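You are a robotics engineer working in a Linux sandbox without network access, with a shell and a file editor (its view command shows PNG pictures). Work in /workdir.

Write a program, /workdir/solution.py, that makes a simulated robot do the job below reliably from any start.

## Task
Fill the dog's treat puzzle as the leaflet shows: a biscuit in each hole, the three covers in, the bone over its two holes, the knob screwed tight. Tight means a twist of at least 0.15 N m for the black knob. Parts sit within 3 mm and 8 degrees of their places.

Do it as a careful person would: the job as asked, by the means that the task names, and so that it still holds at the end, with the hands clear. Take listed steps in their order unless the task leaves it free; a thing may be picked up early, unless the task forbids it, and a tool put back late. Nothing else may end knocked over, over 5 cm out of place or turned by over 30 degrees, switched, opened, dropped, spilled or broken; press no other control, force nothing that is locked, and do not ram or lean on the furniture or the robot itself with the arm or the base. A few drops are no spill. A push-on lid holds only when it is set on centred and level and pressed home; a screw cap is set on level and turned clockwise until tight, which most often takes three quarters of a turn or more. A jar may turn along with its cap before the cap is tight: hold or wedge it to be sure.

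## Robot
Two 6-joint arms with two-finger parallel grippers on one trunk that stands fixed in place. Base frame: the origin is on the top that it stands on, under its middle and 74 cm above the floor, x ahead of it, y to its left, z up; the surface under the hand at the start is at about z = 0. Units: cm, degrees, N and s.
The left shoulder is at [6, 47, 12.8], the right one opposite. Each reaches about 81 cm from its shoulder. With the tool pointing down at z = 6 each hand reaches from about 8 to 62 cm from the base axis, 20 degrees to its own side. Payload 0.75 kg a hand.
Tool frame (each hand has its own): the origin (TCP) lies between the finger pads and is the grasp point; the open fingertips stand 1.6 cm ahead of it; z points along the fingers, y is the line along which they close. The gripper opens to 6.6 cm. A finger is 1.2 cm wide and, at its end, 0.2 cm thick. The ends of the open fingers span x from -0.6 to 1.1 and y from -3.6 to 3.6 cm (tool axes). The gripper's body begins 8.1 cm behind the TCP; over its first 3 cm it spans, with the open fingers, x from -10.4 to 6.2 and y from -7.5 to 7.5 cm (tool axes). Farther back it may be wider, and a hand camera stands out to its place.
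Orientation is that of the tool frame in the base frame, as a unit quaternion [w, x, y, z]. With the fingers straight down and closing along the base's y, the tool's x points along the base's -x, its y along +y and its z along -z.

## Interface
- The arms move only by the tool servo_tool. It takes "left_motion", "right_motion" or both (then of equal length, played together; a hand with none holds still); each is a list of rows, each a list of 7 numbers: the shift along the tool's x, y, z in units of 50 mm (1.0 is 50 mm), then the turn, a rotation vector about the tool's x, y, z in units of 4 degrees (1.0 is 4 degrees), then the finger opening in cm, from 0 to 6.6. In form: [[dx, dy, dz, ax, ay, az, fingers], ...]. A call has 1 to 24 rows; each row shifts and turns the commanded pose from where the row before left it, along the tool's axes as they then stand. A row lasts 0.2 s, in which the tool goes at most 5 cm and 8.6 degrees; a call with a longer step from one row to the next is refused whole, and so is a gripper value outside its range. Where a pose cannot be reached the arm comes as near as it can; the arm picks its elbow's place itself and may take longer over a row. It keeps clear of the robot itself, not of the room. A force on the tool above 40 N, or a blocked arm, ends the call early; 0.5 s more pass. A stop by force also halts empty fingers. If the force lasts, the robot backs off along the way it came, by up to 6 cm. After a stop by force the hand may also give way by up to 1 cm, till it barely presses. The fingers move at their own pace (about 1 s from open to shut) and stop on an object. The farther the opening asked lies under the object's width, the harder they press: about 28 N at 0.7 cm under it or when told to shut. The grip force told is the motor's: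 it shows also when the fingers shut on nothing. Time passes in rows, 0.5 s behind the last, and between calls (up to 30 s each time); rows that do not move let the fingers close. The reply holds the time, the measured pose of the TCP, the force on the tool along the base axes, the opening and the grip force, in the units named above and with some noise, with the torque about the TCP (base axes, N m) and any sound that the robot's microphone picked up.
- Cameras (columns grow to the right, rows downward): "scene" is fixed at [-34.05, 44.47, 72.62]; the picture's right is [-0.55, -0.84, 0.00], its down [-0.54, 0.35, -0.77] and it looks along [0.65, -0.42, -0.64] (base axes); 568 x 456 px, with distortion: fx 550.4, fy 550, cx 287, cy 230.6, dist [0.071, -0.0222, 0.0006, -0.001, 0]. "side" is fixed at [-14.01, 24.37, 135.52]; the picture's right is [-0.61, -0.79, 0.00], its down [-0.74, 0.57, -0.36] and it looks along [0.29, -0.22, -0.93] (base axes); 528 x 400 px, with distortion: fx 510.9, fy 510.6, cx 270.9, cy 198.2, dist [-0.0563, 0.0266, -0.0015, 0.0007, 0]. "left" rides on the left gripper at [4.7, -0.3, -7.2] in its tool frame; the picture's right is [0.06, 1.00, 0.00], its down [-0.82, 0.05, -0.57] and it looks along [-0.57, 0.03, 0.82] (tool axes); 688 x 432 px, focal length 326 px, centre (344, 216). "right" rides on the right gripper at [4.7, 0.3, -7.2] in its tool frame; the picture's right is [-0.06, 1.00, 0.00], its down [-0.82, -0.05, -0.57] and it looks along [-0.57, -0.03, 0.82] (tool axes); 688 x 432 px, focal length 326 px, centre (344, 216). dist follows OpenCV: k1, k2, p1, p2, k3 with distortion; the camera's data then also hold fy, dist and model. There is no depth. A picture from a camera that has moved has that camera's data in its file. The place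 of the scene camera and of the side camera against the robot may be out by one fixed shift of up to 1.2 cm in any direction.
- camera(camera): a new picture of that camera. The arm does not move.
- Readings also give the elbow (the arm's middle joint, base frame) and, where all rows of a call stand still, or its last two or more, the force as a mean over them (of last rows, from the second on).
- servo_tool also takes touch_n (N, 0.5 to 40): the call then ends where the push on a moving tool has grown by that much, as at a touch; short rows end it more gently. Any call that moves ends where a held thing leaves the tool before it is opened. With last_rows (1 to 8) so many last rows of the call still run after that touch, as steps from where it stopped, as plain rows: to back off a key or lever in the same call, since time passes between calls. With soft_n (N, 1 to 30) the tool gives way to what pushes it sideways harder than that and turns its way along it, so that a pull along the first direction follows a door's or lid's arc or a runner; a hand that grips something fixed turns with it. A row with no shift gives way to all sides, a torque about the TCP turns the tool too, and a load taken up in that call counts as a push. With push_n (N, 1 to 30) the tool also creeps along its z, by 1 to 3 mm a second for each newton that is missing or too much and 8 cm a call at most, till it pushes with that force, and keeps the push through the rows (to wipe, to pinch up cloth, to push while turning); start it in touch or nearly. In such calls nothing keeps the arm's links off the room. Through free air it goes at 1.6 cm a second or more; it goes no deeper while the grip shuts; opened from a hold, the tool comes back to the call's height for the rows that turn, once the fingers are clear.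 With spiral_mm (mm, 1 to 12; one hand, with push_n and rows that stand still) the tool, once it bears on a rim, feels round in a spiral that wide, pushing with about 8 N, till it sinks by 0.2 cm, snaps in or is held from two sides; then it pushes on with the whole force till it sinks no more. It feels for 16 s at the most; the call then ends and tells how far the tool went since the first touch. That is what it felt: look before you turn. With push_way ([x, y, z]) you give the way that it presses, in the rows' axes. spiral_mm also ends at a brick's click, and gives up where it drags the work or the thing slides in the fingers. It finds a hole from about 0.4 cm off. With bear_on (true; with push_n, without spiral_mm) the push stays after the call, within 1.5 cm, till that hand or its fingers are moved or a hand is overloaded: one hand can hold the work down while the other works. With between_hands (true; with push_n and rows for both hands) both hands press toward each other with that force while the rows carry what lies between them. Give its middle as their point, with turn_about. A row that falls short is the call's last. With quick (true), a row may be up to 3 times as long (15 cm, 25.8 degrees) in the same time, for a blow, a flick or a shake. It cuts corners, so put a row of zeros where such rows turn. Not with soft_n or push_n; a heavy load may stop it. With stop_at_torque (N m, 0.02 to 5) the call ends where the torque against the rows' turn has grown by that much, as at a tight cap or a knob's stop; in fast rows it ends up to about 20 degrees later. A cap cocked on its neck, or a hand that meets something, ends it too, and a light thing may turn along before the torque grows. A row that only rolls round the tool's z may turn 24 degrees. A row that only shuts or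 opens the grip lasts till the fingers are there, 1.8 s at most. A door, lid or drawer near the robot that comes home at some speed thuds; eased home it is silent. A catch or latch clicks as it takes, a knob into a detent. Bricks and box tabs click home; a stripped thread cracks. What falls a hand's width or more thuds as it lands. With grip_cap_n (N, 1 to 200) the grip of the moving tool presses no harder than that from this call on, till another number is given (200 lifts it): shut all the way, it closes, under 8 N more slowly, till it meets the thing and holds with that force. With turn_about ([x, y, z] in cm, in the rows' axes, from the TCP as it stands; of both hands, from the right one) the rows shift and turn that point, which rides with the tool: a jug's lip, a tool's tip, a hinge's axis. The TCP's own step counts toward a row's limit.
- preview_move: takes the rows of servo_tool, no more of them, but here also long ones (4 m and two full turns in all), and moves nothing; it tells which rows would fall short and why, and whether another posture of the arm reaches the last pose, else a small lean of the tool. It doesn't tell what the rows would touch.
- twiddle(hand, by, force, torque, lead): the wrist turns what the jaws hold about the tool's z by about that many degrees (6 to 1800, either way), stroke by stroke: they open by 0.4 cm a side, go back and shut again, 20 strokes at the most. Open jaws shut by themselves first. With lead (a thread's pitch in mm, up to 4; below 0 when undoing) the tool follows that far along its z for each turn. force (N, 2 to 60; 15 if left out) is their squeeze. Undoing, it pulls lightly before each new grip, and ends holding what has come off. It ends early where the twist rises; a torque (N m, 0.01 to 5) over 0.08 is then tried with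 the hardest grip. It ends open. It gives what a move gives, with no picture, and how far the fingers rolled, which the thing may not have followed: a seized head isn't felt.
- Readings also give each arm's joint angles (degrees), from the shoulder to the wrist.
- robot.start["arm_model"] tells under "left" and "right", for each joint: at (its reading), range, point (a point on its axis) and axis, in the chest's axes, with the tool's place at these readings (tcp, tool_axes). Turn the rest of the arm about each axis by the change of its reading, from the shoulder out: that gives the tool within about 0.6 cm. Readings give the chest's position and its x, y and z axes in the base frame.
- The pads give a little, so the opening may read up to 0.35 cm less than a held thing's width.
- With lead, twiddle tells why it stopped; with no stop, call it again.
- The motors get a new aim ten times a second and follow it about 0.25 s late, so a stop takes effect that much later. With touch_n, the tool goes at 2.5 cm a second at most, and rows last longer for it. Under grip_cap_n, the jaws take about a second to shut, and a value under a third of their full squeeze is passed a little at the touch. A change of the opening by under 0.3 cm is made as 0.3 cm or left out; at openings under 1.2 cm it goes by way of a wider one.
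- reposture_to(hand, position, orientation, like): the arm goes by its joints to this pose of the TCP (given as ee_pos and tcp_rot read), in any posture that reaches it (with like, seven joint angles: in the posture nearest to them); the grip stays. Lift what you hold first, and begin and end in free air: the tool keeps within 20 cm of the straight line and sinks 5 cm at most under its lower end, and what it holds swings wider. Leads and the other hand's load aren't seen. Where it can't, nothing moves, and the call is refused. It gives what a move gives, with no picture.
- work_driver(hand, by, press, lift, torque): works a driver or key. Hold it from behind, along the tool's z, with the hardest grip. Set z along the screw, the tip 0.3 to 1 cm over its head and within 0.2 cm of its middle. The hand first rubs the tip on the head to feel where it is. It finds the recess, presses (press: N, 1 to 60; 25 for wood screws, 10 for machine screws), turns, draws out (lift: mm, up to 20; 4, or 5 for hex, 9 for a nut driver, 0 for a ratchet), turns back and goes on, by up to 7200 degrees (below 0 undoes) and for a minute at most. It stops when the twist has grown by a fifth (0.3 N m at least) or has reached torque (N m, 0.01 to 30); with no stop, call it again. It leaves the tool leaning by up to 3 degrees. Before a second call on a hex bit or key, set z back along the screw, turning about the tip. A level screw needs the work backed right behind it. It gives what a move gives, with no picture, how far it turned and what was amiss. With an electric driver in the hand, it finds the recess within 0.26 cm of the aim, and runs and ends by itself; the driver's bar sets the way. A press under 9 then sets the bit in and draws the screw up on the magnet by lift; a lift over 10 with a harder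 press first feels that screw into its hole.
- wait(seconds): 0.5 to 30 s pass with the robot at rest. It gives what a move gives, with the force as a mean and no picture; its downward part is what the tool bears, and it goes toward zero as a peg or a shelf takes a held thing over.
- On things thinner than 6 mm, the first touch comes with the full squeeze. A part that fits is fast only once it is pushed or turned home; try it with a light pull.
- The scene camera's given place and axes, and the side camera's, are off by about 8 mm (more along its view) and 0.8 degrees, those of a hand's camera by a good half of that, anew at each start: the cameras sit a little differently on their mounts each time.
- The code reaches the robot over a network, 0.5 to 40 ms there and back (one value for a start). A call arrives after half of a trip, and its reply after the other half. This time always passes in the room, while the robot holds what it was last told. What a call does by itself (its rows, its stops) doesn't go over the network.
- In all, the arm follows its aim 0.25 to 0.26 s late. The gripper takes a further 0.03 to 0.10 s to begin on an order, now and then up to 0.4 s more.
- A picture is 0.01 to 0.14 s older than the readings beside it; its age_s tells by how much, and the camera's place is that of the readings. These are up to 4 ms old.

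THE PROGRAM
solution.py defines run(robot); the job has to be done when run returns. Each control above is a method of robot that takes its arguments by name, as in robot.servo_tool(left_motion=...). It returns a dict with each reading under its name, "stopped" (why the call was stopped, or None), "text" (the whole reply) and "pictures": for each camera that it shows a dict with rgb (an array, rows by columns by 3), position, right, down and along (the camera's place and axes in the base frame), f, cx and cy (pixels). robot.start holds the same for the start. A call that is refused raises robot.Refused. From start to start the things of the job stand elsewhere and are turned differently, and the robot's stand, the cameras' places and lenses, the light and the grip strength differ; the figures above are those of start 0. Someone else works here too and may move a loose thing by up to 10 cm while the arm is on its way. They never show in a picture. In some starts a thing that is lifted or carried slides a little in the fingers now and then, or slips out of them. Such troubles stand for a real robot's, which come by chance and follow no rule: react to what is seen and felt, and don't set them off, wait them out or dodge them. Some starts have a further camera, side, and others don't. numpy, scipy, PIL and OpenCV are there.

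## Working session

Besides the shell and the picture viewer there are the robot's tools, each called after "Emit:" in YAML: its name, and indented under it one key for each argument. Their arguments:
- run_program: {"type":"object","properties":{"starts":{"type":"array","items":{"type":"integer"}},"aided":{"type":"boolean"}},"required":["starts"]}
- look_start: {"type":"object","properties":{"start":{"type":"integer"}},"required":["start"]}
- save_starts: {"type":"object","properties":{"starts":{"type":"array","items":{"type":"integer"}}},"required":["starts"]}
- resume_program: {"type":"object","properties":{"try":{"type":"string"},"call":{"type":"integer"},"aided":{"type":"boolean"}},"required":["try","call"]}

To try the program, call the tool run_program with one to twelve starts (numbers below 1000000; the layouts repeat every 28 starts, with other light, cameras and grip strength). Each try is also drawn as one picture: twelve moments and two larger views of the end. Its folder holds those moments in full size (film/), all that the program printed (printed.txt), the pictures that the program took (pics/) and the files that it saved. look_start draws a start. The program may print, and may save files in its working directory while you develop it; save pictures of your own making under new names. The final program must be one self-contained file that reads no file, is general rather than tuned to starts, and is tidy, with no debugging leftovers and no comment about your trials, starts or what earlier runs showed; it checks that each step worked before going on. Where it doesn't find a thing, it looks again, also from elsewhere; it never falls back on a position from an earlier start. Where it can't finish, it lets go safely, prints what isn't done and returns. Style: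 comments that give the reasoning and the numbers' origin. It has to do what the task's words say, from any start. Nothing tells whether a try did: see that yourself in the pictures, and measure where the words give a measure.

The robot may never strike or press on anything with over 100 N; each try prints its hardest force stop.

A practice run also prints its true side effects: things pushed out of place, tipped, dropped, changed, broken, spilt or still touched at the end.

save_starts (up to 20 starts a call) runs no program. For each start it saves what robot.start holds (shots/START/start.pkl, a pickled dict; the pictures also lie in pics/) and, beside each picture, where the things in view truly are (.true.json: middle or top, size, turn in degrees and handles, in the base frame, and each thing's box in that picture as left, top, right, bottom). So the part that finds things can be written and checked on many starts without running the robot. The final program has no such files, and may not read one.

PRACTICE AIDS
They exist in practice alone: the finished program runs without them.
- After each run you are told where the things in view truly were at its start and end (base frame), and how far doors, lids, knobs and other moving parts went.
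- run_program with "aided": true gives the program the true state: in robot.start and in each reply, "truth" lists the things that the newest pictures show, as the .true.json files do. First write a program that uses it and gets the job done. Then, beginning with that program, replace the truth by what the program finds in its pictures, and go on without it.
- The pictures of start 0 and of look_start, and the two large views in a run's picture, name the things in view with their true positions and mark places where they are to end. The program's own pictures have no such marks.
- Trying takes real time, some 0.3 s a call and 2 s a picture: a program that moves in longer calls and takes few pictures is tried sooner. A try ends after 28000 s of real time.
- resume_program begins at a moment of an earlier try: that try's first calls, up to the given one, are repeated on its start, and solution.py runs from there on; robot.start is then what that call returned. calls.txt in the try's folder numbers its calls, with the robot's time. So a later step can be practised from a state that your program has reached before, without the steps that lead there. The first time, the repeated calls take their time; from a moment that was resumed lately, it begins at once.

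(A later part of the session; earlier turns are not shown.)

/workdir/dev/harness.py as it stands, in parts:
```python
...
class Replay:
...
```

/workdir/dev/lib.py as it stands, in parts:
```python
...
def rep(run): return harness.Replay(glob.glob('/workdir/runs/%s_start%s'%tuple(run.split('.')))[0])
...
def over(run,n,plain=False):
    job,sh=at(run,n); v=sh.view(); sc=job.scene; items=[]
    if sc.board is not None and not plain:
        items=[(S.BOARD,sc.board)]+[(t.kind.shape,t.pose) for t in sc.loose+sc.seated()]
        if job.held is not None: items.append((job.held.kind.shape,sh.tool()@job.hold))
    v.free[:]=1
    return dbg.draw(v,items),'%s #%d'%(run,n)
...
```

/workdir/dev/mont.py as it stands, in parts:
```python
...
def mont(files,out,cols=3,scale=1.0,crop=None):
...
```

```bash
cd /workdir
head -c 3000 runs/027_start95/calls.txt; ls runs/027_start95 runs/027_start95/pics; cat dev/harness.py; cat dev/loader.py
```

```text
1 4.8 s servo_tool
2 5.5 s servo_tool
3 6.3 s servo_tool
4 7.0 s servo_tool
5 7.8 s servo_tool
6 8.5 s servo_tool
7 9.2 s servo_tool
8 10.0 s servo_tool
9 10.7 s servo_tool
10 11.4 s servo_tool
11 12.2 s servo_tool
12 12.9 s servo_tool
13 13.7 s servo_tool
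14 16.3 s servo_tool
runs/027_start95:
calls.txt
film
film.png
pics
printed.txt
solution.py

runs/027_start95/pics:
000_left.json
000_left.png
000_right.json
000_right.png
000_scene.json
000_scene.png
000_side.json
000_side.png
"""dev only: logs all replies, traces the job's steps, replays offline"""
import sys,pickle,time,traceback,functools,copy,os,json
import numpy as np,cv2
np.set_printoptions(precision=2,suppress=True,linewidth=250)
STD=('time_s','left_','right_','chest','taken','left joints allow','right joints allow','stops so far')
class Rec:
    def __init__(s,robot): s._r=robot; s.start=robot.start; s.Refused=robot.Refused; s.log=[]; s.n=0; s.t=0; s.truth=robot.start.get('truth'); s.npic=0
    def __getattr__(s,name):
        def call(**kw):
            o=getattr(s._r,name)(**kw); s.n+=1; s.t=o.get('time_s',s.t); s.truth=o.get('truth',s.truth); r=dict(o)
            if o.get('pictures'):
                s.npic+=1; r['pictures']={k:{**v,'rgb':cv2.imencode('.png',v['rgb'],[cv2.IMWRITE_PNG_COMPRESSION,1])[1]} for k,v in o['pictures'].items()}
            s.log.append((name,kw,r)); ex=[l for l in o['text'].split('\n') if l and not l.startswith(STD)]
            if ex or o.get('stopped'): print('   ! call',s.n,name,o.get('stopped'),ex)
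            return o
        return call
    def save(s): pickle.dump((s.start,[None]*(s.n-len(s.log))+s.log),open('rec.pkl','wb'))
class Replay:
    class Refused(Exception): pass
    def __init__(s,d): s.start,s.log=pickle.load(open(d+'/rec.pkl','rb')); s.i=sum(x is None for x in s.log); s.d=d
    def __getattr__(s,name):
        def call(**kw):
            if s.i>=len(s.log): raise SystemExit('end of log')
            n,k,o=s.log[s.i]; s.i+=1
            if n!=name: raise SystemExit('diverged at %d'%s.i)
            o=dict(o)
            if o.get('pictures'): o['pictures']={k:{**v,'rgb':cv2.imdecode(v['rgb'],1)} for k,v in o['pictures'].items()}
            return o
        return call
def short(S,x):
    if isinstance(x,np.ndarray): return '[%.2f %.2f %.2f|%.1f %.1f]'%(*x[:3,3],S.yaw_of(x),S.lean_of(x)) if x.shape==(4,4) else str(x) if x.size<7 else 'arr'
    if isinstance(x,(float,np.floating)): return '%.2f'%x
    if isinstance(x,S.Arm): return x.side[0].upper()
    if isinstance(x,S.Thing): return x.kind.name+short(S,x.pose)
    if isinstance(x,(S.Kind,S.Seat)): return x.name
    if isinstance(x,S.Fit): return 'fit%s s%.2f n%d'%(short(S,x.pose),x.score,x.count)
    if isinstance(x,S.Move): return 'move(%.1f %s tilt %.0f turn %d)'%(x.cost,x.arm and x.arm.side,np.degrees(np.arcsin(x.grip[2,0]))*-1 if x.grip is not None else 0,x.turn)+short(S,x.goal)
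    if isinstance(x,(tuple,list)): return '('+' '.join(short(S,a) for a in x[:6])+')'
    if isinstance(x,(bool,np.bool_,int,str,type(None))): return str(x)
    return '_'
def trace(S,rec,extra={}):
    depth=[0]
    def wrap(cls,name,pre=True,post=None):
        f=getattr(cls,name,None)
        if f is None: return
        @functools.wraps(f)
        def g(*a,**k):
            head=' '*depth[0]+name+' '+' '.join(short(S,x) for x in a[1:])
            if pre: print('#%d t%.0f %s'%(rec.n,rec.t,head))
            depth[0]+=1; n0=rec.n; t0=time.process_time()
            try: r=f(*a,**k)
            except S.Setback as e:
                if not getattr(e,'told',0): e.told=1; print('#%d SETBACK in %s: %s'%(rec.n,name,e))
                raise
            finally: depth[0]-=1
            if post or not pre: print('#%d   %s -> %s %s'%(rec.n,head if not pre else ' '*depth[0]+name,short(S,r),post(a,r,rec.n-n0,time.process_time()-t0) if post else ''))
            return r
        setattr(cls,name,g)
    def hold(a,r,n,t):
        j=a[0]; P=a[1].tool()@j.hold; tr=[x for x in (rec.truth or []) if j.held.kind.name.split()[0] in x['name'].replace('round dog','') and np.linalg.norm(np.array(x['centre'][:2])-P[:2,3])<3]
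        return 'hold %s axis %s at %s %s'%(j.hold[:3,3],j.hold[:3,2]*57.3,short(S,P),[(x['centre'],x['yaw'],x['tilt']) for x in tr] or '')
    J=S.Job
    for n in 'calibrate search see_board take line_up put_in put_down set_aside tighten examine inspect find_lost'.split(): wrap(J,n)
    wrap(S,'plan_fetch',False,lambda a,r,n,t:'cpu %.1f'%t); wrap(S,'locate_fallen',False,lambda a,r,n,t:'cpu %.1f'%t); wrap(J,'twist',False); wrap(J,'sight',False); wrap(J,'measure_hold',False,hold); wrap(J,'lower',False,lambda a,r,n,t:'%d calls miss %s F %s'%(n,a[2]-S.carry(a[1].tool,a[0].hold[:3,3]),a[1].force))
    wrap(S.Arm,'settle',False,lambda a,r,n,t:'%d calls miss %s'%(n,a[1]-S.carry(a[0].tool,a[4] if len(a)>4 else np.zeros(3)))); wrap(S.Arm,'fingers',False,lambda a,r,n,t:'gap %.2f'%a[0].gap)
    wrap(S.Scene,'track_board',False,lambda a,r,n,t:short(S,a[0].board)); wrap(S.Scene,'find_leaflet',False,lambda a,r,n,t:short(S,a[0].leaflet))
    wrap(S.Calibration,'solve',False,lambda a,r,n,t:'n %d cost %.1f'%(len(a[0].boards),a[0].cost)); wrap(J,'insert',False)
    wrap(J,'check_seat',False); wrap(S.Scene,'seat_miss',False); wrap(J,'wind_back',False)
    f=S.Scene.enter
    def enter(s,kind,placed,*a,**k):
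        n=len(s.loose); r=f(s,kind,placed,*a,**k)
        if len(s.loose)>n: print('#%d    new %s %s'%(rec.n,kind.name,short(S,placed)))
        return r
    S.Scene.enter=enter
def dump(S,job,f):
    class P(pickle.Pickler):
        def persistent_id(s,o):
            if isinstance(o,S.Kind): return ('kind',o.name)
            if isinstance(o,(Rec,Replay)): return ('robot',)
    P(open(f,'wb')).dump(job)
def restore(S,rec,f):
    class U(pickle.Unpickler):
        def persistent_load(s,p): return rec if p[0]=='robot' else next(k for k in S.KINDS if k.name==p[1])
    return U(open(f,'rb')).load()
def checkpoints(S,rec,d):
    os.makedirs(d,exist_ok=True)
    for n in ('fill','put_in','tighten','free_hands'):
        def mk(f):
            def g(job,*a,**k):
                if not os.path.exists(f'{d}/{rec.n}.pkl') or isinstance(rec._r,Replay): dump(S,job,f'{d}/{rec.n}.pkl')
                return f(job,*a,**k)
            return g
        setattr(S.Job,n,mk(getattr(S.Job,n)))
def looks(S,rec,job):
    """job state as it was when the picture of call n had been used"""
    os.makedirs('st',exist_ok=True); f=S.Arm.play; g=S.Arm.look; done=[None]
    def flush():
        if done[0]: dump(S,job,'st/%d.pkl'%done[0]); done[0]=None
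    def play(*a,**k): flush(); return f(*a,**k)
    def look(*a,**k): flush(); r=g(*a,**k); done[0]=rec.n; return r
    S.Arm.play=play; S.Arm.look=look; rec.flush=flush
def resume(robot,run,n,fn,out='out.txt'):
    if out: sys.stdout=open(out,'w',buffering=1)
    from load import load
    S=load(); rec=Rec(robot); rec.n=n; trace(S,rec); job=restore(S,rec,f'/workdir/runs/{run}/ck/{n}.pkl'); t=time.time()
    if not isinstance(robot,Replay): checkpoints(S,rec,'ck'); looks(S,rec,job)
    try: fn(S,rec,job)
    except SystemExit as e: print('exit',e)
    except Exception: traceback.print_exc(file=sys.stdout)
    print('calls',rec.n,'pics',rec.npic,'wall %.0f cpu %.0f'%(time.time()-t,time.process_time()))
    if not isinstance(robot,Replay): rec.flush(); rec.save()
    return S,rec,job
def main(robot,after=None,out='out.txt',new=False):
    if out: sys.stdout=open(out,'w',buffering=1)
    from load import load
    if not isinstance(robot,Replay): os.system('cp -r /workdir/dev/src .')
    S=load(src=robot.d+'/src') if isinstance(robot,Replay) and not new else load(); rec=Rec(robot); trace(S,rec); t=time.time(); job=S.Job(rec)
    if not isinstance(robot,Replay): checkpoints(S,rec,'ck'); looks(S,rec,job)
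    if after: after(S,rec,job)
    S.Job.__new__=lambda c,*a:job if a else object.__new__(c); S.Job.__init__=lambda s,r:None
    try: S.run(rec)
    except SystemExit as e: print('exit',e)
    except Exception: traceback.print_exc(file=sys.stdout)
    print('calls',rec.n,'pics',rec.npic,'wall %.0f cpu %.0f'%(time.time()-t,time.process_time()))
    if not isinstance(robot,Replay): rec.flush(); rec.save()
    return S,rec,job
import sys
sys.path.insert(0,'/workdir/dev')
import harness
def run(robot): harness.main(robot)
```

View /workdir/runs/027_start95/film.png

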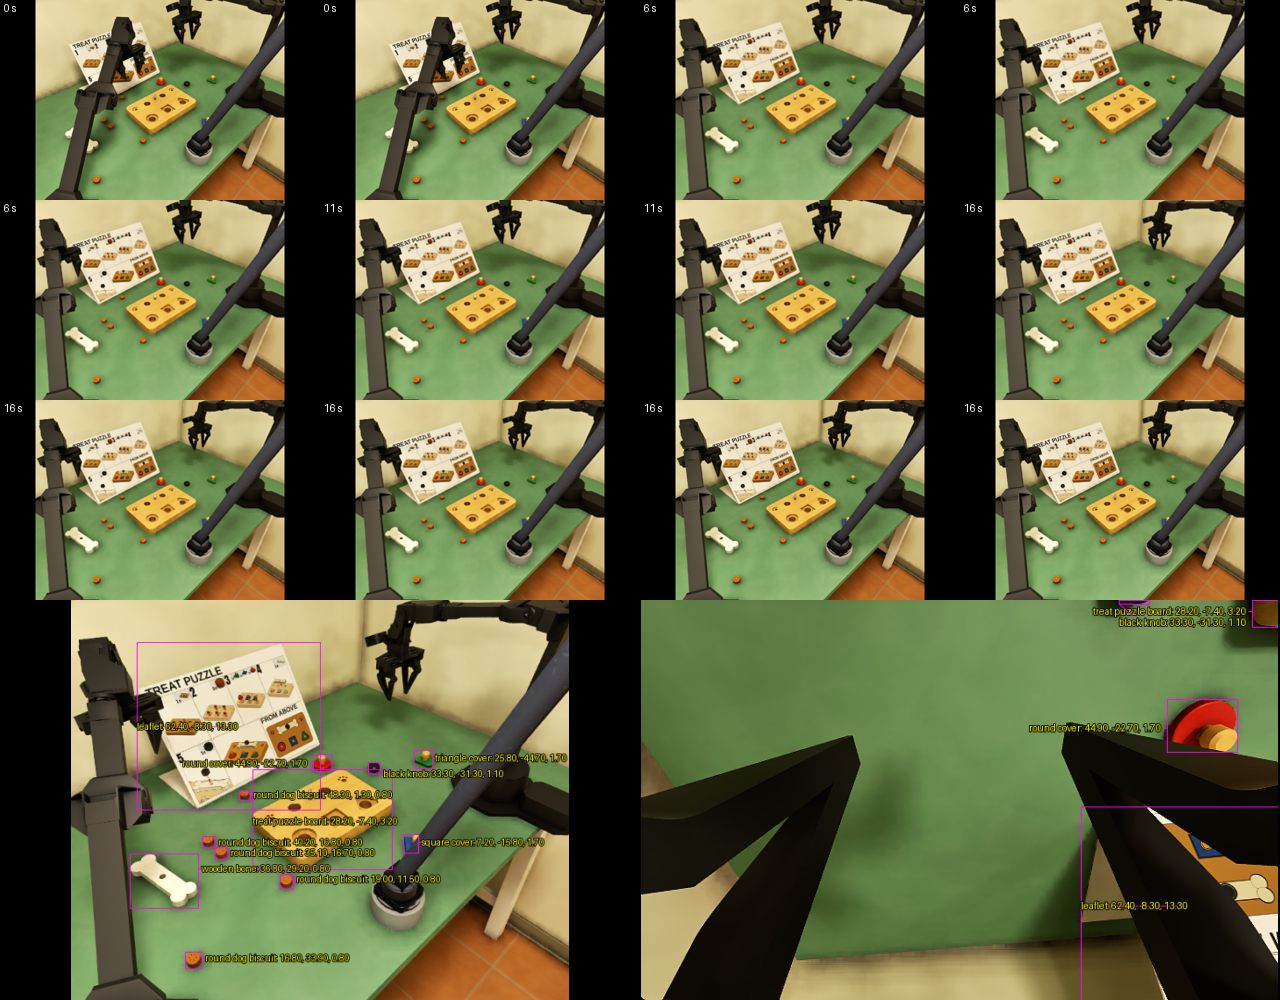

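```bash
cd /workdir; cp dev/loader.py solution.py; cat runs/027_start95/pics/000_scene.json | head -c 600; echo; cat dev/mont.py | head -30; cat dev/lib.py; cat dev/summ.py
```

```text
{"position": [-27.1, 46.87, 68.48], "right": [-0.6867, -0.727, 0.0], "down": [-0.4626, 0.4369, -0.7714], "along": [0.5608, -0.5297, -0.6363], "f": 487.3, "cx": 287.0, "cy": 230.6, "fy": 487.0, "dist": [0.071, -0.0222, 0.0006, -0.001, 0], "model": "radial", "age_s": 0.047}
import sys, cv2, numpy as np, os
def mont(files,out,cols=3,scale=1.0,crop=None):
    ims=[]
    for f in files:
        im=cv2.imread(f) if isinstance(f,str) else f[0]
        lab=os.path.basename(f) if isinstance(f,str) else f[1]
        if crop: im=im[crop[1]:crop[3],crop[0]:crop[2]]
        if scale!=1: im=cv2.resize(im,None,fx=scale,fy=scale,interpolation=cv2.INTER_CUBIC if scale>1 else cv2.INTER_AREA)
        im=im.copy(); cv2.putText(im,lab,(4,im.shape[0]-6),0,0.5,(0,255,255),1); ims.append(im)
    H=max(i.shape[0] for i in ims); W=max(i.shape[1] for i in ims)
    rows=(len(ims)+cols-1)//cols; M=np.zeros((rows*H,cols*W,3),np.uint8)
    for k,im in enumerate(ims): M[k//cols*H:k//cols*H+im.shape[0],k%cols*W:k%cols*W+im.shape[1]]=im
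    cv2.imwrite(out,M)
if __name__=='__main__':
    import argparse
    a=argparse.ArgumentParser(); a.add_argument('f',nargs='+'); a.add_argument('-o',default='/workdir/view/m.png'); a.add_argument('-c',type=int,default=3); a.add_argument('-s',type=float,default=1); a.add_argument('-k',type=int,nargs=4)
    a=a.parse_args(); mont(a.f,a.o,a.c,a.s,a.k)
import harness,sys,glob,numpy as np,cv2,functools
from load import load
S=load(); import dbg; from mont import mont
short=lambda x:harness.short(S,x)
@functools.lru_cache(1)
def rep(run): return harness.Replay(glob.glob('/workdir/runs/%s_start%s'%tuple(run.split('.')))[0])
def at(run,n):
    """run like '017.6' -> job after picture n, shot"""
    rb=rep(run); job=harness.restore(S,rb,rb.d+'/st/%d.pkl'%n); rb.i=n-1
    a=job.arms[rb.log[n-1][1]['camera']=='right']; return job,a.look()
def truth(run,n,name): return [(t['centre'],t['yaw'],t['tilt']) for t in rep(run).log[n-1][2].get('truth',[]) if name in t['name']]
def pics(run): return sorted(int(f.split('/')[-1][:-4]) for f in glob.glob(rep(run).d+'/st/*.pkl'))
def over(run,n,plain=False):
    job,sh=at(run,n); v=sh.view(); sc=job.scene; items=[]
    if sc.board is not None and not plain:
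        items=[(S.BOARD,sc.board)]+[(t.kind.shape,t.pose) for t in sc.loose+sc.seated()]
        if job.held is not None: items.append((job.held.kind.shape,sh.tool()@job.hold))
    v.free[:]=1
    return dbg.draw(v,items),'%s #%d'%(run,n)
if __name__=='__main__':
    ims=[over(a.split(':')[0],int(n)) for a in sys.argv[1:] for n in a.split(':')[1].split(',')]
    mont(ims,'/workdir/view/m1.png',2,1 if len(ims)<5 else .85)
import sys,glob,re
for d in sorted(glob.glob('/workdir/runs/%s_start*'%sys.argv[1]),key=lambda d:int(d.split('start')[1])):
    print('==',d.split('/')[-1])
    L=open(d+'/out.txt').read().split('\n')
    for i,l in enumerate(L):
        if re.search(r'SETBACK|^   ! |Error|^exit|^calls|^twist|^idle|^Not|^Done|^Giving|examine|find_lost|search|lower.*False|check_seat.*False|set_aside|put_down',l) and 'torque grew' not in l: print(re.sub(r' +',' ',l.split(" ['")[0])[:170])
```

Emit:
run_program:
  starts: [95,97,103,93]
  aided: true

```text
start 95: the program ran to its end; ended at 17 s after 14 calls; force stops 0; side effects: none; picture: runs/028_start95/film.png
truly, at the start (base frame, cm): treat puzzle board middle [28.2, -7.4, 3.2], turned -92.0 degrees; round dog biscuit middle [48.3, 1.3, 0.8], turned 29.0 degrees; round dog biscuit middle [19.0, 11.5, 0.8], turned 13.0 degrees; round dog biscuit middle [40.2, 16.8, 0.8], turned 67.0 degrees; round dog biscuit middle [16.8, 33.9, 0.8], turned 170.0 degrees; round dog biscuit middle [35.1, 16.7, 0.8], turned -129.0 degrees; round cover middle [44.9, -22.7, 1.7], turned -147.0 degrees; square cover middle [7.2, -15.8, 1.7], turned 133.0 degrees; triangle cover middle [25.8, -44.7, 1.7], turned 65.0 degrees; wooden bone middle [36.8, 29.2, 0.8], turned 10.0 degrees; black knob middle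 [33.3, -31.3, 1.1], turned 11.0 degrees; leaflet middle [62.4, -8.3, 13.3], turned -89.0 degrees
truly, at the end (base frame, cm): treat puzzle board middle [28.2, -7.4, 3.2], turned -92.0 degrees; round dog biscuit middle [48.3, 1.3, 0.8], turned 29.0 degrees; round dog biscuit middle [19.0, 11.5, 0.8], turned 13.0 degrees; round dog biscuit middle [40.2, 16.8, 0.8], turned 67.0 degrees; round dog biscuit middle [16.8, 33.9, 0.8], turned 170.0 degrees; round dog biscuit middle [35.1, 16.7, 0.8], turned -129.0 degrees; round cover middle [44.9, -22.7, 1.7], turned -147.0 degrees; square cover middle [7.2, -15.8, 1.7], turned 133.0 degrees; triangle cover middle [25.8, -44.7, 1.7], turned 65.0 degrees; wooden bone middle [36.8, 29.2, 0.8], turned 10.0 degrees; black knob middle [33.3, -31.3, 1.1], turned 11.0 degrees; leaflet middle [62.4, -8.3, 13.3], turned -89.0 degrees

start 97: the program ran to its end; ended at 1806 s after 1273 calls; force stops 0; side effects: none; picture: runs/028_start97/film.png
truly, at the start (base frame, cm): treat puzzle board middle [25.3, -4.1, 3.2], turned -177.0 degrees; round dog biscuit middle [7.7, 26.3, 0.8], turned 157.0 degrees; round dog biscuit middle [40.6, 23.8, 0.8], turned 131.0 degrees; round dog biscuit middle [19.6, 24.5, 0.8], turned -153.0 degrees; round dog biscuit middle [37.7, 13.2, 0.8], turned -49.0 degrees; round dog biscuit middle [43.4, 14.2, 0.8], turned -39.0 degrees; round cover middle [40.8, -46.9, 1.7], turned 134.0 degrees; square cover middle [32.2, -21.4, 1.7], turned 70.0 degrees; triangle cover middle [28.5, -34.4, 1.7], turned -50.0 degrees; wooden bone middle [30.8, 31.5, 0.8], turned -178.0 degrees; black knob middle [13.2, -27.7, 1.1], turned 159.0 degrees; leaflet middle [58.4, -11.5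, 13.3], turned -83.0 degrees
truly, at the end (base frame, cm): treat puzzle board middle [25.1, -4.9, 3.2], turned -177.0 degrees; round dog biscuit middle [20.5, -10.2, 1.8], turned 167.0 degrees; round dog biscuit middle [25.0, -0.8, 1.8], turned 103.0 degrees; round dog biscuit middle [30.2, -9.6, 1.8], turned -164.0 degrees; round dog biscuit middle [34.1, -0.2, 1.8], turned -56.0 degrees; round dog biscuit middle [15.6, -0.6, 1.8], turned -134.0 degrees; round cover middle [34.0, -0.2, 4.4], turned -146.0 degrees; square cover middle [24.9, -0.8, 4.4], turned 3.0 degrees; triangle cover middle [7.8, -6.8, 1.7], turned 101.0 degrees; wooden bone middle [30.8, 31.5, 0.8], turned -178.0 degrees; black knob middle [13.2, -27.7, 1.1], turned 159.0 degrees; leaflet middle [58.4, -11.5, 13.3], turned -83.0 degrees

start 103: the program ran to its end; ended at 836 s after 505 calls; force stops 0; side effects: none; picture: runs/028_start103/film.png
truly, at the start (base frame, cm): treat puzzle board middle [19.4, -4.4, 3.2], turned -105.0 degrees; round dog biscuit middle [23.1, 29.6, 0.8], turned 175.0 degrees; round dog biscuit middle [37.4, 47.2, 0.8], turned 99.0 degrees; round dog biscuit middle [19.7, 22.9, 0.8], turned 36.0 degrees; round dog biscuit middle [7.8, 17.8, 0.8], turned 148.0 degrees; round dog biscuit middle [20.2, 16.0, 0.8], turned -90.0 degrees; round cover middle [24.8, -27.3, 1.7], turned -140.0 degrees; square cover middle [35.3, -28.4, 1.7], turned 109.0 degrees; triangle cover middle [20.6, -36.1, 1.7], turned -108.0 degrees; wooden bone middle [36.1, 24.5, 0.8], turned -42.0 degrees; black knob middle [43.3, -19.2, 1.1], turned 47.0 degrees; leaflet middle [63.1, 15.1, 13.3], turned -91.0 degrees
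truly, at the end (base frame, cm): treat puzzle board middle [19.4, -4.5, 3.2], turned -106.0 degrees; round dog biscuit middle [17.9, 5.4, 1.8], turned 138.0 degrees; round dog biscuit middle [22.9, -10.5, 1.8], turned 26.0 degrees; round dog biscuit middle [15.4, -3.4, 1.8], turned 21.0 degrees; round dog biscuit middle [25.6, -1.3, 1.8], turned 172.0 degrees; round dog biscuit middle [12.3, -12.0, 1.8], turned -105.0 degrees; round cover middle [17.9, 5.6, 4.4], turned -106.0 degrees; square cover middle [15.3, -3.4, 4.4], turned 164.0 degrees; triangle cover middle [12.7, -12.2, 4.4], turned -106.0 degrees; wooden bone middle [24.2, -5.9, 4.3], turned -105.0 degrees; black knob middle [24.2, -5.9, 6.1], turned 59.0 degrees; leaflet middle [63.1, 15.1, 13.3], turned -91.0 degrees

start 93: the program ran to its end; ended at 686 s after 465 calls; force stops 0; side effects: none; picture: runs/028_start93/film.png
truly, at the start (base frame, cm): treat puzzle board middle [32.2, 6.0, 3.2], turned -85.0 degrees; round dog biscuit middle [25.8, 29.7, 0.8], turned -10.0 degrees; round dog biscuit middle [22.9, 38.0, 0.8], turned 55.0 degrees; round dog biscuit middle [32.3, 30.0, 0.8], turned -18.0 degrees; round dog biscuit middle [46.3, -1.7, 0.8], turned -160.0 degrees; round dog biscuit middle [46.0, 32.8, 0.8], turned -2.0 degrees; round cover middle [43.1, -17.8, 1.7], turned -37.0 degrees; square cover middle [32.8, -15.8, 1.7], turned 116.0 degrees; triangle cover middle [19.2, -32.8, 1.7], turned 102.0 degrees; wooden bone middle [38.2, 31.6, 0.8], turned -89.0 degrees; black knob middle [25.5, -23.2, 1.1], turned 1.0 degrees; leaflet middle [63.0, -0.7, 13.3], turned -94.0 degrees
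truly, at the end (base frame, cm): treat puzzle board middle [32.2, 6.0, 3.2], turned -84.0 degrees; round dog biscuit middle [28.3, -3.5, 1.8], turned -36.0 degrees; round dog biscuit middle [28.0, 5.6, 1.8], turned -15.0 degrees; round dog biscuit middle [36.7, 11.2, 1.8], turned -33.0 degrees; round dog biscuit middle [37.5, 1.6, 1.8], turned -136.0 degrees; round dog biscuit middle [27.1, 14.8, 1.8], turned -48.0 degrees; round cover middle [27.2, 14.7, 4.4], turned -2.0 degrees; square cover middle [28.0, 5.6, 4.4], turned 96.0 degrees; triangle cover middle [28.1, -4.1, 4.4], turned 155.0 degrees; wooden bone middle [37.2, 6.5, 4.3], turned -84.0 degrees; black knob middle [37.2, 6.5, 6.1], turned -114.0 degrees
```

```bash
cd /workdir; cp dev/sol_v1.py solution.py; head -c 2500 runs/028_start95/out.txt; cd dev; cat > a1.py <<'E'
import harness,numpy as np
rb=harness.Replay('/workdir/runs/028_start95')
print(rb.start['text'][:900])
for n,k,o in rb.log[:3]:
    print(n,[(a,len(b)) for a,b in k.items() if hasattr(b,'__len__')]); print(o['text'][:1500])
print(np.array(rb.log[0][1]['left_motion']))
E
python a1.py
```

```text
#0 t0 calibrate 
   ! call 1 servo_tool stopped in row 18 (left hand): the arm was blocked; the commanded pose is now the measured one ['stopped in row 18 (left hand): the arm was blocked; the commanded pose is now the measured one']
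#1 SETBACK in calibrate: the left arm was stopped: stopped in row 18 (left hand): the arm was blocked; the commanded pose is now the measured one
finding the board: the left arm was stopped: stopped in row 18 (left hand): the arm was blocked; the commanded pose is now the measured one
#1 t5 calibrate 
   ! call 2 servo_tool None ['left hand out of reach, approached as far as the arm can: row 1 (row 1: joint 3, 5 at its end (1 is at the shoulder); short by 3.0 cm and 1.0 degrees)']
#2 SETBACK in calibrate: the left arm was stopped: out of reach
finding the board: the left arm was stopped: out of reach
#2 t6 calibrate 
   ! call 3 servo_tool None ['left hand out of reach, approached as far as the arm can: row 1 (row 1: joint 3, 5 at its end (1 is at the shoulder); short by 2.9 cm and 1.0 degrees)']
#3 SETBACK in calibrate: the left arm was stopped: out of reach
finding the board: the left arm was stopped: out of reach
#3 t7 calibrate 
   ! call 4 servo_tool None ['left hand out of reach, approached as far as the arm can: row 1 (row 1: joint 3, 5 at its end (1 is at the shoulder); short by 3.0 cm and 1.0 degrees)']
#4 SETBACK in calibrate: the left arm was stopped: out of reach
finding the board: the left arm was stopped: out of reach
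#4 t8 calibrate 
   ! call 5 servo_tool None ['left hand out of reach, approached as far as the arm can: row 1 (row 1: joint 3, 5 at its end (1 is at the shoulder); short by 2.9 cm and 1.0 degrees)']
#5 SETBACK in calibrate: the left arm was stopped: out of reach
finding the board: the left arm was stopped: out of reach
#5 t8 calibrate 
   ! call 6 servo_tool None ['left hand out of reach, approached as far as the arm can: row 1 (row 1: joint 3, 5 at its end (1 is at the shoulder); short by 3.0 cm and 1.0 degrees)']
#6 SETBACK in calibrate: the left arm was stopped: out of reach
finding the board: the left arm was stopped: out of reach
#6 t9 calibrate 
   ! call 7 servo_tool None ['left hand out of reach, approached as far as the arm can: row 1 (row 1: joint 3, 5 at its end (1 is at the shoulder); short by 2.9 cm and 1.0 degrees)']
#7 SETBACK in calibrate: the left arm was stopped: out of reach
finding the board: the left arm was stopped: out of reach
#7 t10 calibrate 
   ! call 8 servo_tool None ['time_s: 0.0
left_ee_pos: [35.17, 2.96, 21.58]
left_tcp_rot: [-0.007, 0.003, 1.0, 0.011]
left_force: [-0.5, -0.7, -1.4]
left_wrist_torque: [0.08, 0.04, 0.0]
left_finger_gap: 6.59
left_finger_force: 0.0
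left_joint angles: [56.5, 50.5, 0.0, 11.2, 0.0, 119.8, 56.1]
left_elbow: [20.91, 24.59, 27.31]
right_ee_pos: [32.18, -26.7, 29.04]
right_tcp_rot: [-0.008, -0.003, 1.0, -0.006]
right_force: [0.1, -0.7, 0.5]
right_wrist_torque: [0.0, -0.03, -0.02]
right_finger_gap: 6.59
right_finger_force: 0.0
right_joint angles: [37.8, -3.6, 0.0, 82.2, 0.0, 102.5, 37.5]
right_elbow: [9.19, -44.51, 43.1]
chest position: [0.01, -0.0, 12.8]
chest axes: [[1.0, 0.0004, 0.0], [-0.0004, 1.0, 0.0], [0.0, 0.0, 1.0]]
servo_tool [('left_motion', 18)]
time_s: 5.3
left_ee_pos: [52.81, 24.89, 21.23]
left_tcp_rot: [-0.037, -0.002, 0.999, 0.014]
left_force: [2.6, -1.7, 1.5]
left_wrist_torque: [-0.02, -0.04, 0.03]
left_finger_gap: 6.59
left_finger_force: 0.1
left_joint angles: [25.1, 54.8, 0.0, 3.2, 0.5, 126.6, 25.6]
left_elbow: [31.29, 35.1, 25.21]
right_ee_pos: [32.15, -26.72, 29.05]
right_tcp_rot: [-0.009, -0.003, 1.0, -0.006]
right_force: [-0.7, -0.3, -1.0]
right_wrist_torque: [-0.01, -0.09, -0.05]
right_finger_gap: 6.59
right_finger_force: 0.0
right_joint angles: [37.8, -3.5, 0.0, 82.2, 0.0, 102.6, 37.4]
right_elbow: [9.19, -44.51, 43.1]
left joints allow a turn about the tool's z of: [0.0, 0.0]
chest position: [0.01, -0.0, 12.8]
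chest axes: [[1.0, 0.0, 0.0], [0.0, 1.0, 0.0], [0.0, 0.0, 1.0]]
stops so far: 1
stopped in row 18 (left hand): the arm was blocked; the commanded pose is now the measured one
servo_tool [('left_motion', 10)]
time_s: 6.0
left_ee_pos: [52.81, 24.89, 21.22]
left_tcp_rot: [-0.037, -0.002, 0.999, 0.014]
left_force: [2.8, -2.1, 1.7]
left_wrist_torque: [-0.02, -0.02, 0.02]
left_finger_gap: 6.59
left_finger_force: 0.2
left_joint angles: [25.1, 54.8, 0.0, 3.2, 0.5, 126.6, 25.6]
left_elbow: [31.29, 35.1, 25.21]
left hand out of reach, approached as far as the arm can: row 1 (row 1: joint 3, 5 at its end (1 is at the shoulder); short by 3.0 cm and 1.0 degrees)
right_ee_pos: [32.15, -26.72, 29.05]
right_tcp_rot: [-0.009, -0.003, 1.0, -0.006]
right_force: [-0.9, -0.5, -0.7]
right_wrist_torque: [0.0, -0.04, -0.06]
right_finger_gap: 6.59
right_finger_force: 0.0
right_joint angles: [37.8, -3.5, 0.0, 82.2, 0.0, 102.6, 37.4]
right_elbow: [9.19, -44.51, 43.1]
left joints allow a turn about the tool's z of: [0.0, 0.0]
chest position: [0.01, -0.0, 12.8]
chest axes: [[1.0, 0.0, 0.0], [0.0, 1.0, 0.0], [0.0, 0.0, 1.0]]
stops so far: 1
servo_tool [('left_motion', 10)]
time_s: 6.7
left_ee_pos: [52.81, 24.89, 21.22]
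left_tcp_rot: [-0.037, -0.002, 0.999, 0.014]
left_force: [2.9, -0.5, 1.7]
left_wrist_torque: [-0.03, 0.03, 0.0]
left_finger_gap: 6.59
left_finger_force: 0.1
left_joint angles: [25.1, 54.8, 0.0, 3.2, 0.5, 126.6, 25.6]
left_elbow: [31.29, 35.1, 25.21]
left hand out of reach, approached as far as the arm can: row 1 (row 1: joint 3, 5 at its end (1 is at the shoulder); short by 2.9 cm and 1.0 degrees)
right_ee_pos: [32.15, -26.72, 29.05]
right_tcp_rot: [-0.009, -0.003, 1.0, -0.006]
right_force: [-0.6, -1.4, -0.2]
right_wrist_torque: [-0.05, -0.06, -0.04]
right_finger_gap: 6.59
right_finger_force: 0.0
right_joint angles: [37.7, -3.5, 0.0, 82.2, 0.0, 102.6, 37.4]
right_elbow: [9.19, -44.51, 43.1]
left joints allow a turn about the tool's z of: [0.0, 0.0]
chest position: [0.01, -0.0, 12.8]
chest axes: [[1.0, 0.0, 0.0], [0.0, 1.0, 0.0], [0.0, 0.0, 1.0]]
stops so far: 1
[[-0.31  0.54 -0.03  0.1  -0.07  0.    6.6 ]
 [-0.25  0.5   0.05  0.01 -0.01 -0.    6.6 ]
 [-0.22  0.5   0.05  0.01 -0.01 -0.01  6.6 ]
 [-0.19  0.5   0.05  0.01 -0.01 -0.01  6.6 ]
 [-0.15  0.5   0.05  0.01 -0.01 -0.01  6.6 ]
 [-0.12  0.5   0.05  0.01 -0.01 -0.01  6.6 ]
 [-0.09  0.5   0.05  0.01 -0.01 -0.01  6.6 ]
 [-0.06  0.49  0.05  0.01 -0.01 -0.01  6.6 ]
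 [-0.03  0.48  0.05  0.01 -0.01 -0.01  6.6 ]
 [ 0.    0.47  0.05  0.01 -0.01 -0.01  6.6 ]
 [ 0.03  0.46  0.05  0.01 -0.01 -0.01  6.6 ]
 [ 0.06  0.45  0.05  0.01 -0.01 -0.01  6.6 ]
 [ 0.08  0.44  0.04  0.01 -0.01 -0.01  6.6 ]
 [ 0.11  0.42  0.04  0.01 -0.01 -0.01  6.6 ]
 [ 0.13  0.4   0.04  0.01 -0.01 -0.01  6.6 ]
 [ 0.15  0.39  0.04  0.01 -0.01 -0.01  6.6 ]
 [ 0.17  0.37  0.04  0.01 -0.01 -0.01  6.6 ]
 [ 0.19  0.35  0.04  0.01 -0.01 -0.01  6.6 ]]
```

```bash
cd /workdir; grep -n -E "calibrate|solve|SETBACK|leaflet" runs/028_start97/out.txt | cut -c1-150 | head -70
```

```text
1:#0 t0 calibrate 
2:#3    find_leaflet (_) -> None [48.00 -6.00 0.00|-32.0 0.0]
3:#3    solve  -> [24.56 -4.72 3.50|-177.7 0.0] n 1 cost 1.6
4:#5    solve  -> [24.33 -4.80 3.50|-178.2 0.0] n 2 cost 1.8
5:#7    solve  -> [24.19 -4.86 3.50|-178.4 0.0] n 3 cost 9.2
6:#9    solve  -> [24.06 -4.85 3.50|-178.5 0.0] n 4 cost 16.0
7:#11    solve  -> [24.06 -4.80 3.50|-178.4 0.0] n 5 cost 17.7
8:#13    solve  -> [24.06 -4.81 3.50|-178.5 0.0] n 6 cost 19.9
9:#15    solve  -> [24.04 -4.82 3.50|-178.4 0.0] n 7 cost 24.8
10:#17    solve  -> [24.04 -4.84 3.50|-178.5 0.0] n 8 cost 29.2
13:#22    solve  -> [24.05 -4.84 3.50|-178.5 0.0] n 8 cost 30.6
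14:#22 SETBACK in calibrate: the pictures of the board do not agree
16:#22 t45 calibrate 
17:#22 SETBACK in calibrate: the board is not to be seen
19:#22 t45 calibrate 
20:#24    solve  -> [24.80 -4.74 3.50|-178.0 0.0] n 1 cost 1.4
21:#26    solve  -> [24.30 -4.80 3.50|-178.4 0.0] n 2 cost 2.6
22:#28    solve  -> [24.12 -4.89 3.50|-178.5 0.0] n 3 cost 11.3
23:#30    solve  -> [24.06 -4.89 3.50|-178.5 0.0] n 4 cost 17.2
24:#32    solve  -> [24.06 -4.83 3.50|-178.5 0.0] n 5 cost 20.0
25:#34    solve  -> [24.06 -4.84 3.50|-178.6 0.0] n 6 cost 22.0
26:#36    solve  -> [24.04 -4.84 3.50|-178.5 0.0] n 7 cost 26.2
27:#38    solve  -> [24.06 -4.84 3.50|-178.5 0.0] n 8 cost 30.1
30:#43    solve  -> [24.06 -4.84 3.50|-178.5 0.0] n 8 cost 31.5
31:#43    find_leaflet (_ _ _ _ _ _) -> None [48.00 -16.00 0.00|8.0 0.0]
110:#127 SETBACK in sight: the biscuit is not where it was
149:#176 SETBACK in sight: the biscuit is not where it was
223:#303 SETBACK in put_in: the round cover does not go in
300:#419 SETBACK in put_in: the square cover does not sit right
360:#504 SETBACK in put_in: the square cover does not go in
413:#595 SETBACK in put_in: the square cover does not go in
466:#679 SETBACK in put_in: the square cover does not go in
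526:#781 SETBACK in put_in: the square cover does not go in
571:#853 SETBACK in put_in: the square cover does not sit right
658:#974 SETBACK in put_in: the triangle cover does not go in
716:#1077 SETBACK in put_in: the triangle cover does not go in
771:#1171 SETBACK in put_in: the triangle cover does not go in
```

```bash
cd /workdir/dev; python summ.py 028 | cut -c1-150 | awk '/^==/{n=0; skip=($2 ~ /start95|start97/)}{if(!skip && n++<20)print}'
```

```text
== 028_start93
#67 SETBACK in sight: the biscuit is not where it was
#71 SETBACK in sight: the biscuit is not where it was
#325 check_seat _ knob -> False 
#325 SETBACK in put_in: the knob does not sit right
#325 t404 find_lost 
#325 t404 search knob [37.58 6.7 6.04]
#328 t414 examine knob [38.48 5.61 4.3 ] 0
#332 t419 examine knob [42.22 9.15 0.8 ] 0
#337 t429 examine knob [38.17 8.58 4.3 ] 0
Done: all parts sit in their places and the knob is tight.
calls 465 pics 94 wall 1091 cpu 46
== 028_start103
#137 t195 search biscuit [19.67 -4.79 3.45]
#496 t820 find_lost 
#496 t820 search square cover [15.62 -3.76 2.71]
#498 t824 examine square cover [15.54 -4.26 4.3 ] 0
Done: all parts sit in their places and the knob is tight.
calls 505 pics 117 wall 1277 cpu 47
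```

```bash
cd /workdir/dev; sed -n 246,290p src/60_scene.py; sed -n 1,14p src/70_plan.py; python - <<'E'
import lib,numpy as np,cv2
from lib import *
rb=rep('028.97')
ims=[]
for n in (3,5,7,9):
    ims.append(over('028.97',n,True))
ims.append((rb.start['pictures']['scene']['rgb'][...,::-1].copy(),'scene'))
if 'side' in rb.start['pictures']: ims.append((rb.start['pictures']['side']['rgb'][...,::-1].copy(),'side'))
mont(ims,'/workdir/view/m1.png',3,.65)
E
```

```text
        return Fit(inv(expected) @ fit.pose, fit.score, fit.count)

    def find_leaflet(self, views):
        """Tries poses of the sheet: it should be pale inside, with table just below its lower edge."""
        across = np.linspace(-20, 20, 11)
        inside = carry(SHEET_IN_LEAFLET, [(x, y, 0) for x in (-14.3, -8, 0) for y in across])
        outside = np.array([(-1.0, y, 0) for y in across] + [(x, y, 0) for x in (0, 2) for y in (-22.5, 22.5)] * 2)
        places = at_height(np.stack(np.meshgrid(np.arange(30, 70, 1.0), np.arange(-40, 41, 2.0)), -1).reshape(-1, 2), 0)
        best = (0.0, None)
        for yaw in range(-40, 41, 4):
            total = np.zeros(len(places))
            for view in views:
                for points, sign in ((inside, 0.5), (outside, -1)):
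                    pixels = view.project(places[:, None] + points @ rot_z(yaw).T)
                    table = pick_pixels(view.maps["table"] * view.free, pixels)
                    pale = pick_pixels(view.maps["white"] * view.free, pixels) if sign > 0 else 0
                    total += (sign * (pale - table)).sum(1)
            best = max(best, (total.max(), upright(*places[np.argmax(total)], yaw)), key=lambda pair: pair[0])
        if best[0] > 10:
            self.leaflet = best[1]


class Obstacles:
    """Convex solids, each grown by its margin, the table, and the walls round the area."""

    def __init__(self, bodies, area):
        self.area, self.planes, boxes = area, [], []
        for shape, placed, margin in bodies:
            self.planes += shape.planes_at(placed, margin)
            boxes += [(corners.min(0) - margin - 2, corners.max(0) + margin + 2) for corners in shape.corners_at(placed)]
        self.low, self.high = np.array(boxes).transpose(1, 0, 2)

    def room(self, points):
        """The least distance of the points from any solid, counted up to 2 cm."""
        near = ((points[:, None] > self.low) & (points[:, None] < self.high)).all(2)
        # The walls stand ahead and to the right, 2 to 3 cm beyond the table's edges.
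        least = min(2.0, self.area[1, 0] + 1 - points[:, 0].max(), points[:, 1].min() - self.area[0, 1] + 1)
        for number in np.flatnonzero(near.any(0)):
            normals, limits = self.planes[number]
            least = min(least, (points[near[:, number]] @ normals.T - limits).max(1).min())
        return least
# ---------------------------------------------------------------------------
# Choosing grips and ways.
# ---------------------------------------------------------------------------

CARRY_HEIGHT = 8.0  # of fingertips and load: above the board with its covers, stud and knob
SIDE_ROOM = 0.8  # between each open finger and the part
ELBOW_CORNERS = np.array([[-2, 4.5, 32], [-2, -4.5, 32]])  # they stand out behind when the arm draws in
TILTS = (0, 8, 16, 24, 32)

# The robot keeps a hand at table height this far from the axis of its shoulder, as preview_move
# tells it to about 0.4 cm: rows by the hand's tilt, columns by its turn away from facing outwards.
KEEP_OFF = RegularGridInterpolator(((-32, -16, 0, 16, 32), (0, 30, 60, 90, 120, 155)),
                                   [[12.3, 13.6, 15.1, 17.8, 20.4, 24.8],
                                    [12.6, 14.4, 16.1, 16.0, 17.1, 21.8],
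```

View /workdir/view/m1.png

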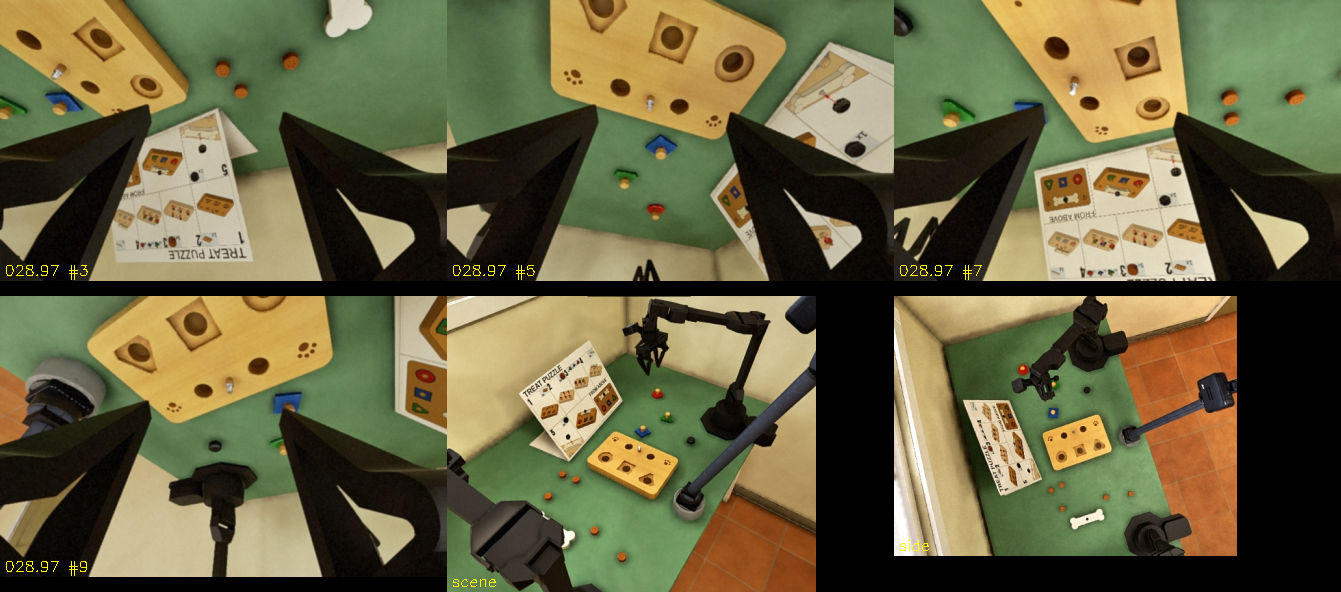

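Emit:
save_starts:
  starts: [200,201,202,203,204,205,206,207,208,209,210,211,212,213,214,215,216,217,218,219]

```text
shots/200: start.pkl, pics/000_scene.true.json, pics/000_right.true.json, pics/000_left.true.json, pics/000_side.true.json
shots/201: start.pkl, pics/000_scene.true.json, pics/000_right.true.json, pics/000_left.true.json, pics/000_side.true.json
shots/202: start.pkl, pics/000_scene.true.json, pics/000_right.true.json, pics/000_left.true.json, pics/000_side.true.json
shots/203: start.pkl, pics/000_scene.true.json, pics/000_right.true.json, pics/000_left.true.json, pics/000_side.true.json
shots/204: start.pkl, pics/000_scene.true.json, pics/000_right.true.json, pics/000_left.true.json, pics/000_side.true.json
shots/205: start.pkl, pics/000_scene.true.json, pics/000_right.true.json, pics/000_left.true.json, pics/000_side.true.json
shots/206: start.pkl, pics/000_scene.true.json, pics/000_right.true.json, pics/000_left.true.json, pics/000_side.true.json
shots/207: start.pkl, pics/000_scene.true.json, pics/000_right.true.json, pics/000_left.true.json, pics/000_side.true.json
shots/208: start.pkl, pics/000_scene.true.json, pics/000_right.true.json, pics/000_left.true.json, pics/000_side.true.json
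shots/209: start.pkl, pics/000_scene.true.json, pics/000_right.true.json, pics/000_left.true.json, pics/000_side.true.json
shots/210: start.pkl, pics/000_scene.true.json, pics/000_right.true.json, pics/000_left.true.json, pics/000_side.true.json
shots/211: start.pkl, pics/000_scene.true.json, pics/000_right.true.json, pics/000_left.true.json, pics/000_side.true.json
shots/212: start.pkl, pics/000_scene.true.json, pics/000_right.true.json, pics/000_left.true.json, pics/000_side.true.json
shots/213: start.pkl, pics/000_scene.true.json, pics/000_right.true.json, pics/000_left.true.json, pics/000_side.true.json
shots/214: start.pkl, pics/000_scene.true.json, pics/000_right.true.json, pics/000_left.true.json, pics/000_side.true.json
shots/215: start.pkl, pics/000_scene.true.json, pics/000_right.true.json, pics/000_left.true.json, pics/000_side.true.json
shots/216: start.pkl, pics/000_scene.true.json, pics/000_right.true.json, pics/000_left.true.json, pics/000_side.true.json
shots/217: start.pkl, pics/000_scene.true.json, pics/000_right.true.json, pics/000_left.true.json, pics/000_side.true.json
shots/218: start.pkl, pics/000_scene.true.json, pics/000_right.true.json, pics/000_left.true.json, pics/000_side.true.json
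shots/219: start.pkl, pics/000_scene.true.json, pics/000_right.true.json, pics/000_left.true.json, pics/000_side.true.json
```

Emit:
save_starts:
  starts: [220,221,222,223,224,225,226,227,228,229,230,231,232,233,234,235,236,237,238,239]

```text
shots/220: start.pkl, pics/000_scene.true.json, pics/000_right.true.json, pics/000_left.true.json, pics/000_side.true.json
shots/221: start.pkl, pics/000_scene.true.json, pics/000_right.true.json, pics/000_left.true.json, pics/000_side.true.json
shots/222: start.pkl, pics/000_scene.true.json, pics/000_right.true.json, pics/000_left.true.json, pics/000_side.true.json
shots/223: start.pkl, pics/000_scene.true.json, pics/000_right.true.json, pics/000_left.true.json, pics/000_side.true.json
shots/224: start.pkl, pics/000_scene.true.json, pics/000_right.true.json, pics/000_left.true.json, pics/000_side.true.json
shots/225: start.pkl, pics/000_scene.true.json, pics/000_right.true.json, pics/000_left.true.json, pics/000_side.true.json
shots/226: start.pkl, pics/000_scene.true.json, pics/000_right.true.json, pics/000_left.true.json, pics/000_side.true.json
shots/227: start.pkl, pics/000_scene.true.json, pics/000_right.true.json, pics/000_left.true.json, pics/000_side.true.json
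shots/228: start.pkl, pics/000_scene.true.json, pics/000_right.true.json, pics/000_left.true.json, pics/000_side.true.json
shots/229: start.pkl, pics/000_scene.true.json, pics/000_right.true.json, pics/000_left.true.json, pics/000_side.true.json
shots/230: start.pkl, pics/000_scene.true.json, pics/000_right.true.json, pics/000_left.true.json, pics/000_side.true.json
shots/231: start.pkl, pics/000_scene.true.json, pics/000_right.true.json, pics/000_left.true.json, pics/000_side.true.json
shots/232: start.pkl, pics/000_scene.true.json, pics/000_right.true.json, pics/000_left.true.json, pics/000_side.true.json
shots/233: start.pkl, pics/000_scene.true.json, pics/000_right.true.json, pics/000_left.true.json, pics/000_side.true.json
shots/234: start.pkl, pics/000_scene.true.json, pics/000_right.true.json, pics/000_left.true.json, pics/000_side.true.json
shots/235: start.pkl, pics/000_scene.true.json, pics/000_right.true.json, pics/000_left.true.json, pics/000_side.true.json
shots/236: start.pkl, pics/000_scene.true.json, pics/000_right.true.json, pics/000_left.true.json, pics/000_side.true.json
shots/237: start.pkl, pics/000_scene.true.json, pics/000_right.true.json, pics/000_left.true.json, pics/000_side.true.json
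shots/238: start.pkl, pics/000_scene.true.json, pics/000_right.true.json, pics/000_left.true.json, pics/000_side.true.json
shots/239: start.pkl, pics/000_scene.true.json, pics/000_right.true.json, pics/000_left.true.json, pics/000_side.true.json
```

Emit:
save_starts:
  starts: [240,241,242,243,244,245,246,247,248,249,250,251,252,253,254,255,256,257,95,97]

```text
shots/240: start.pkl, pics/000_scene.true.json, pics/000_right.true.json, pics/000_left.true.json, pics/000_side.true.json
shots/241: start.pkl, pics/000_scene.true.json, pics/000_right.true.json, pics/000_left.true.json, pics/000_side.true.json
shots/242: start.pkl, pics/000_scene.true.json, pics/000_right.true.json, pics/000_left.true.json, pics/000_side.true.json
shots/243: start.pkl, pics/000_scene.true.json, pics/000_right.true.json, pics/000_left.true.json, pics/000_side.true.json
shots/244: start.pkl, pics/000_scene.true.json, pics/000_right.true.json, pics/000_left.true.json, pics/000_side.true.json
shots/245: start.pkl, pics/000_scene.true.json, pics/000_right.true.json, pics/000_left.true.json, pics/000_side.true.json
shots/246: start.pkl, pics/000_scene.true.json, pics/000_right.true.json, pics/000_left.true.json, pics/000_side.true.json
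shots/247: start.pkl, pics/000_scene.true.json, pics/000_right.true.json, pics/000_left.true.json, pics/000_side.true.json
shots/248: start.pkl, pics/000_scene.true.json, pics/000_right.true.json, pics/000_left.true.json, pics/000_side.true.json
shots/249: start.pkl, pics/000_scene.true.json, pics/000_right.true.json, pics/000_left.true.json, pics/000_side.true.json
shots/250: start.pkl, pics/000_scene.true.json, pics/000_right.true.json, pics/000_left.true.json, pics/000_side.true.json
shots/251: start.pkl, pics/000_scene.true.json, pics/000_right.true.json, pics/000_left.true.json, pics/000_side.true.json
shots/252: start.pkl, pics/000_scene.true.json, pics/000_right.true.json, pics/000_left.true.json, pics/000_side.true.json
shots/253: start.pkl, pics/000_scene.true.json, pics/000_right.true.json, pics/000_left.true.json, pics/000_side.true.json
shots/254: start.pkl, pics/000_scene.true.json, pics/000_right.true.json, pics/000_left.true.json, pics/000_side.true.json
shots/255: start.pkl, pics/000_scene.true.json, pics/000_right.true.json, pics/000_left.true.json, pics/000_side.true.json
shots/256: start.pkl, pics/000_scene.true.json, pics/000_right.true.json, pics/000_left.true.json, pics/000_side.true.json
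shots/257: start.pkl, pics/000_scene.true.json, pics/000_right.true.json, pics/000_left.true.json, pics/000_side.true.json
shots/95: start.pkl, pics/000_scene.true.json, pics/000_right.true.json, pics/000_left.true.json, pics/000_side.true.json
shots/97: start.pkl, pics/000_scene.true.json, pics/000_right.true.json, pics/000_left.true.json, pics/000_side.true.json
```

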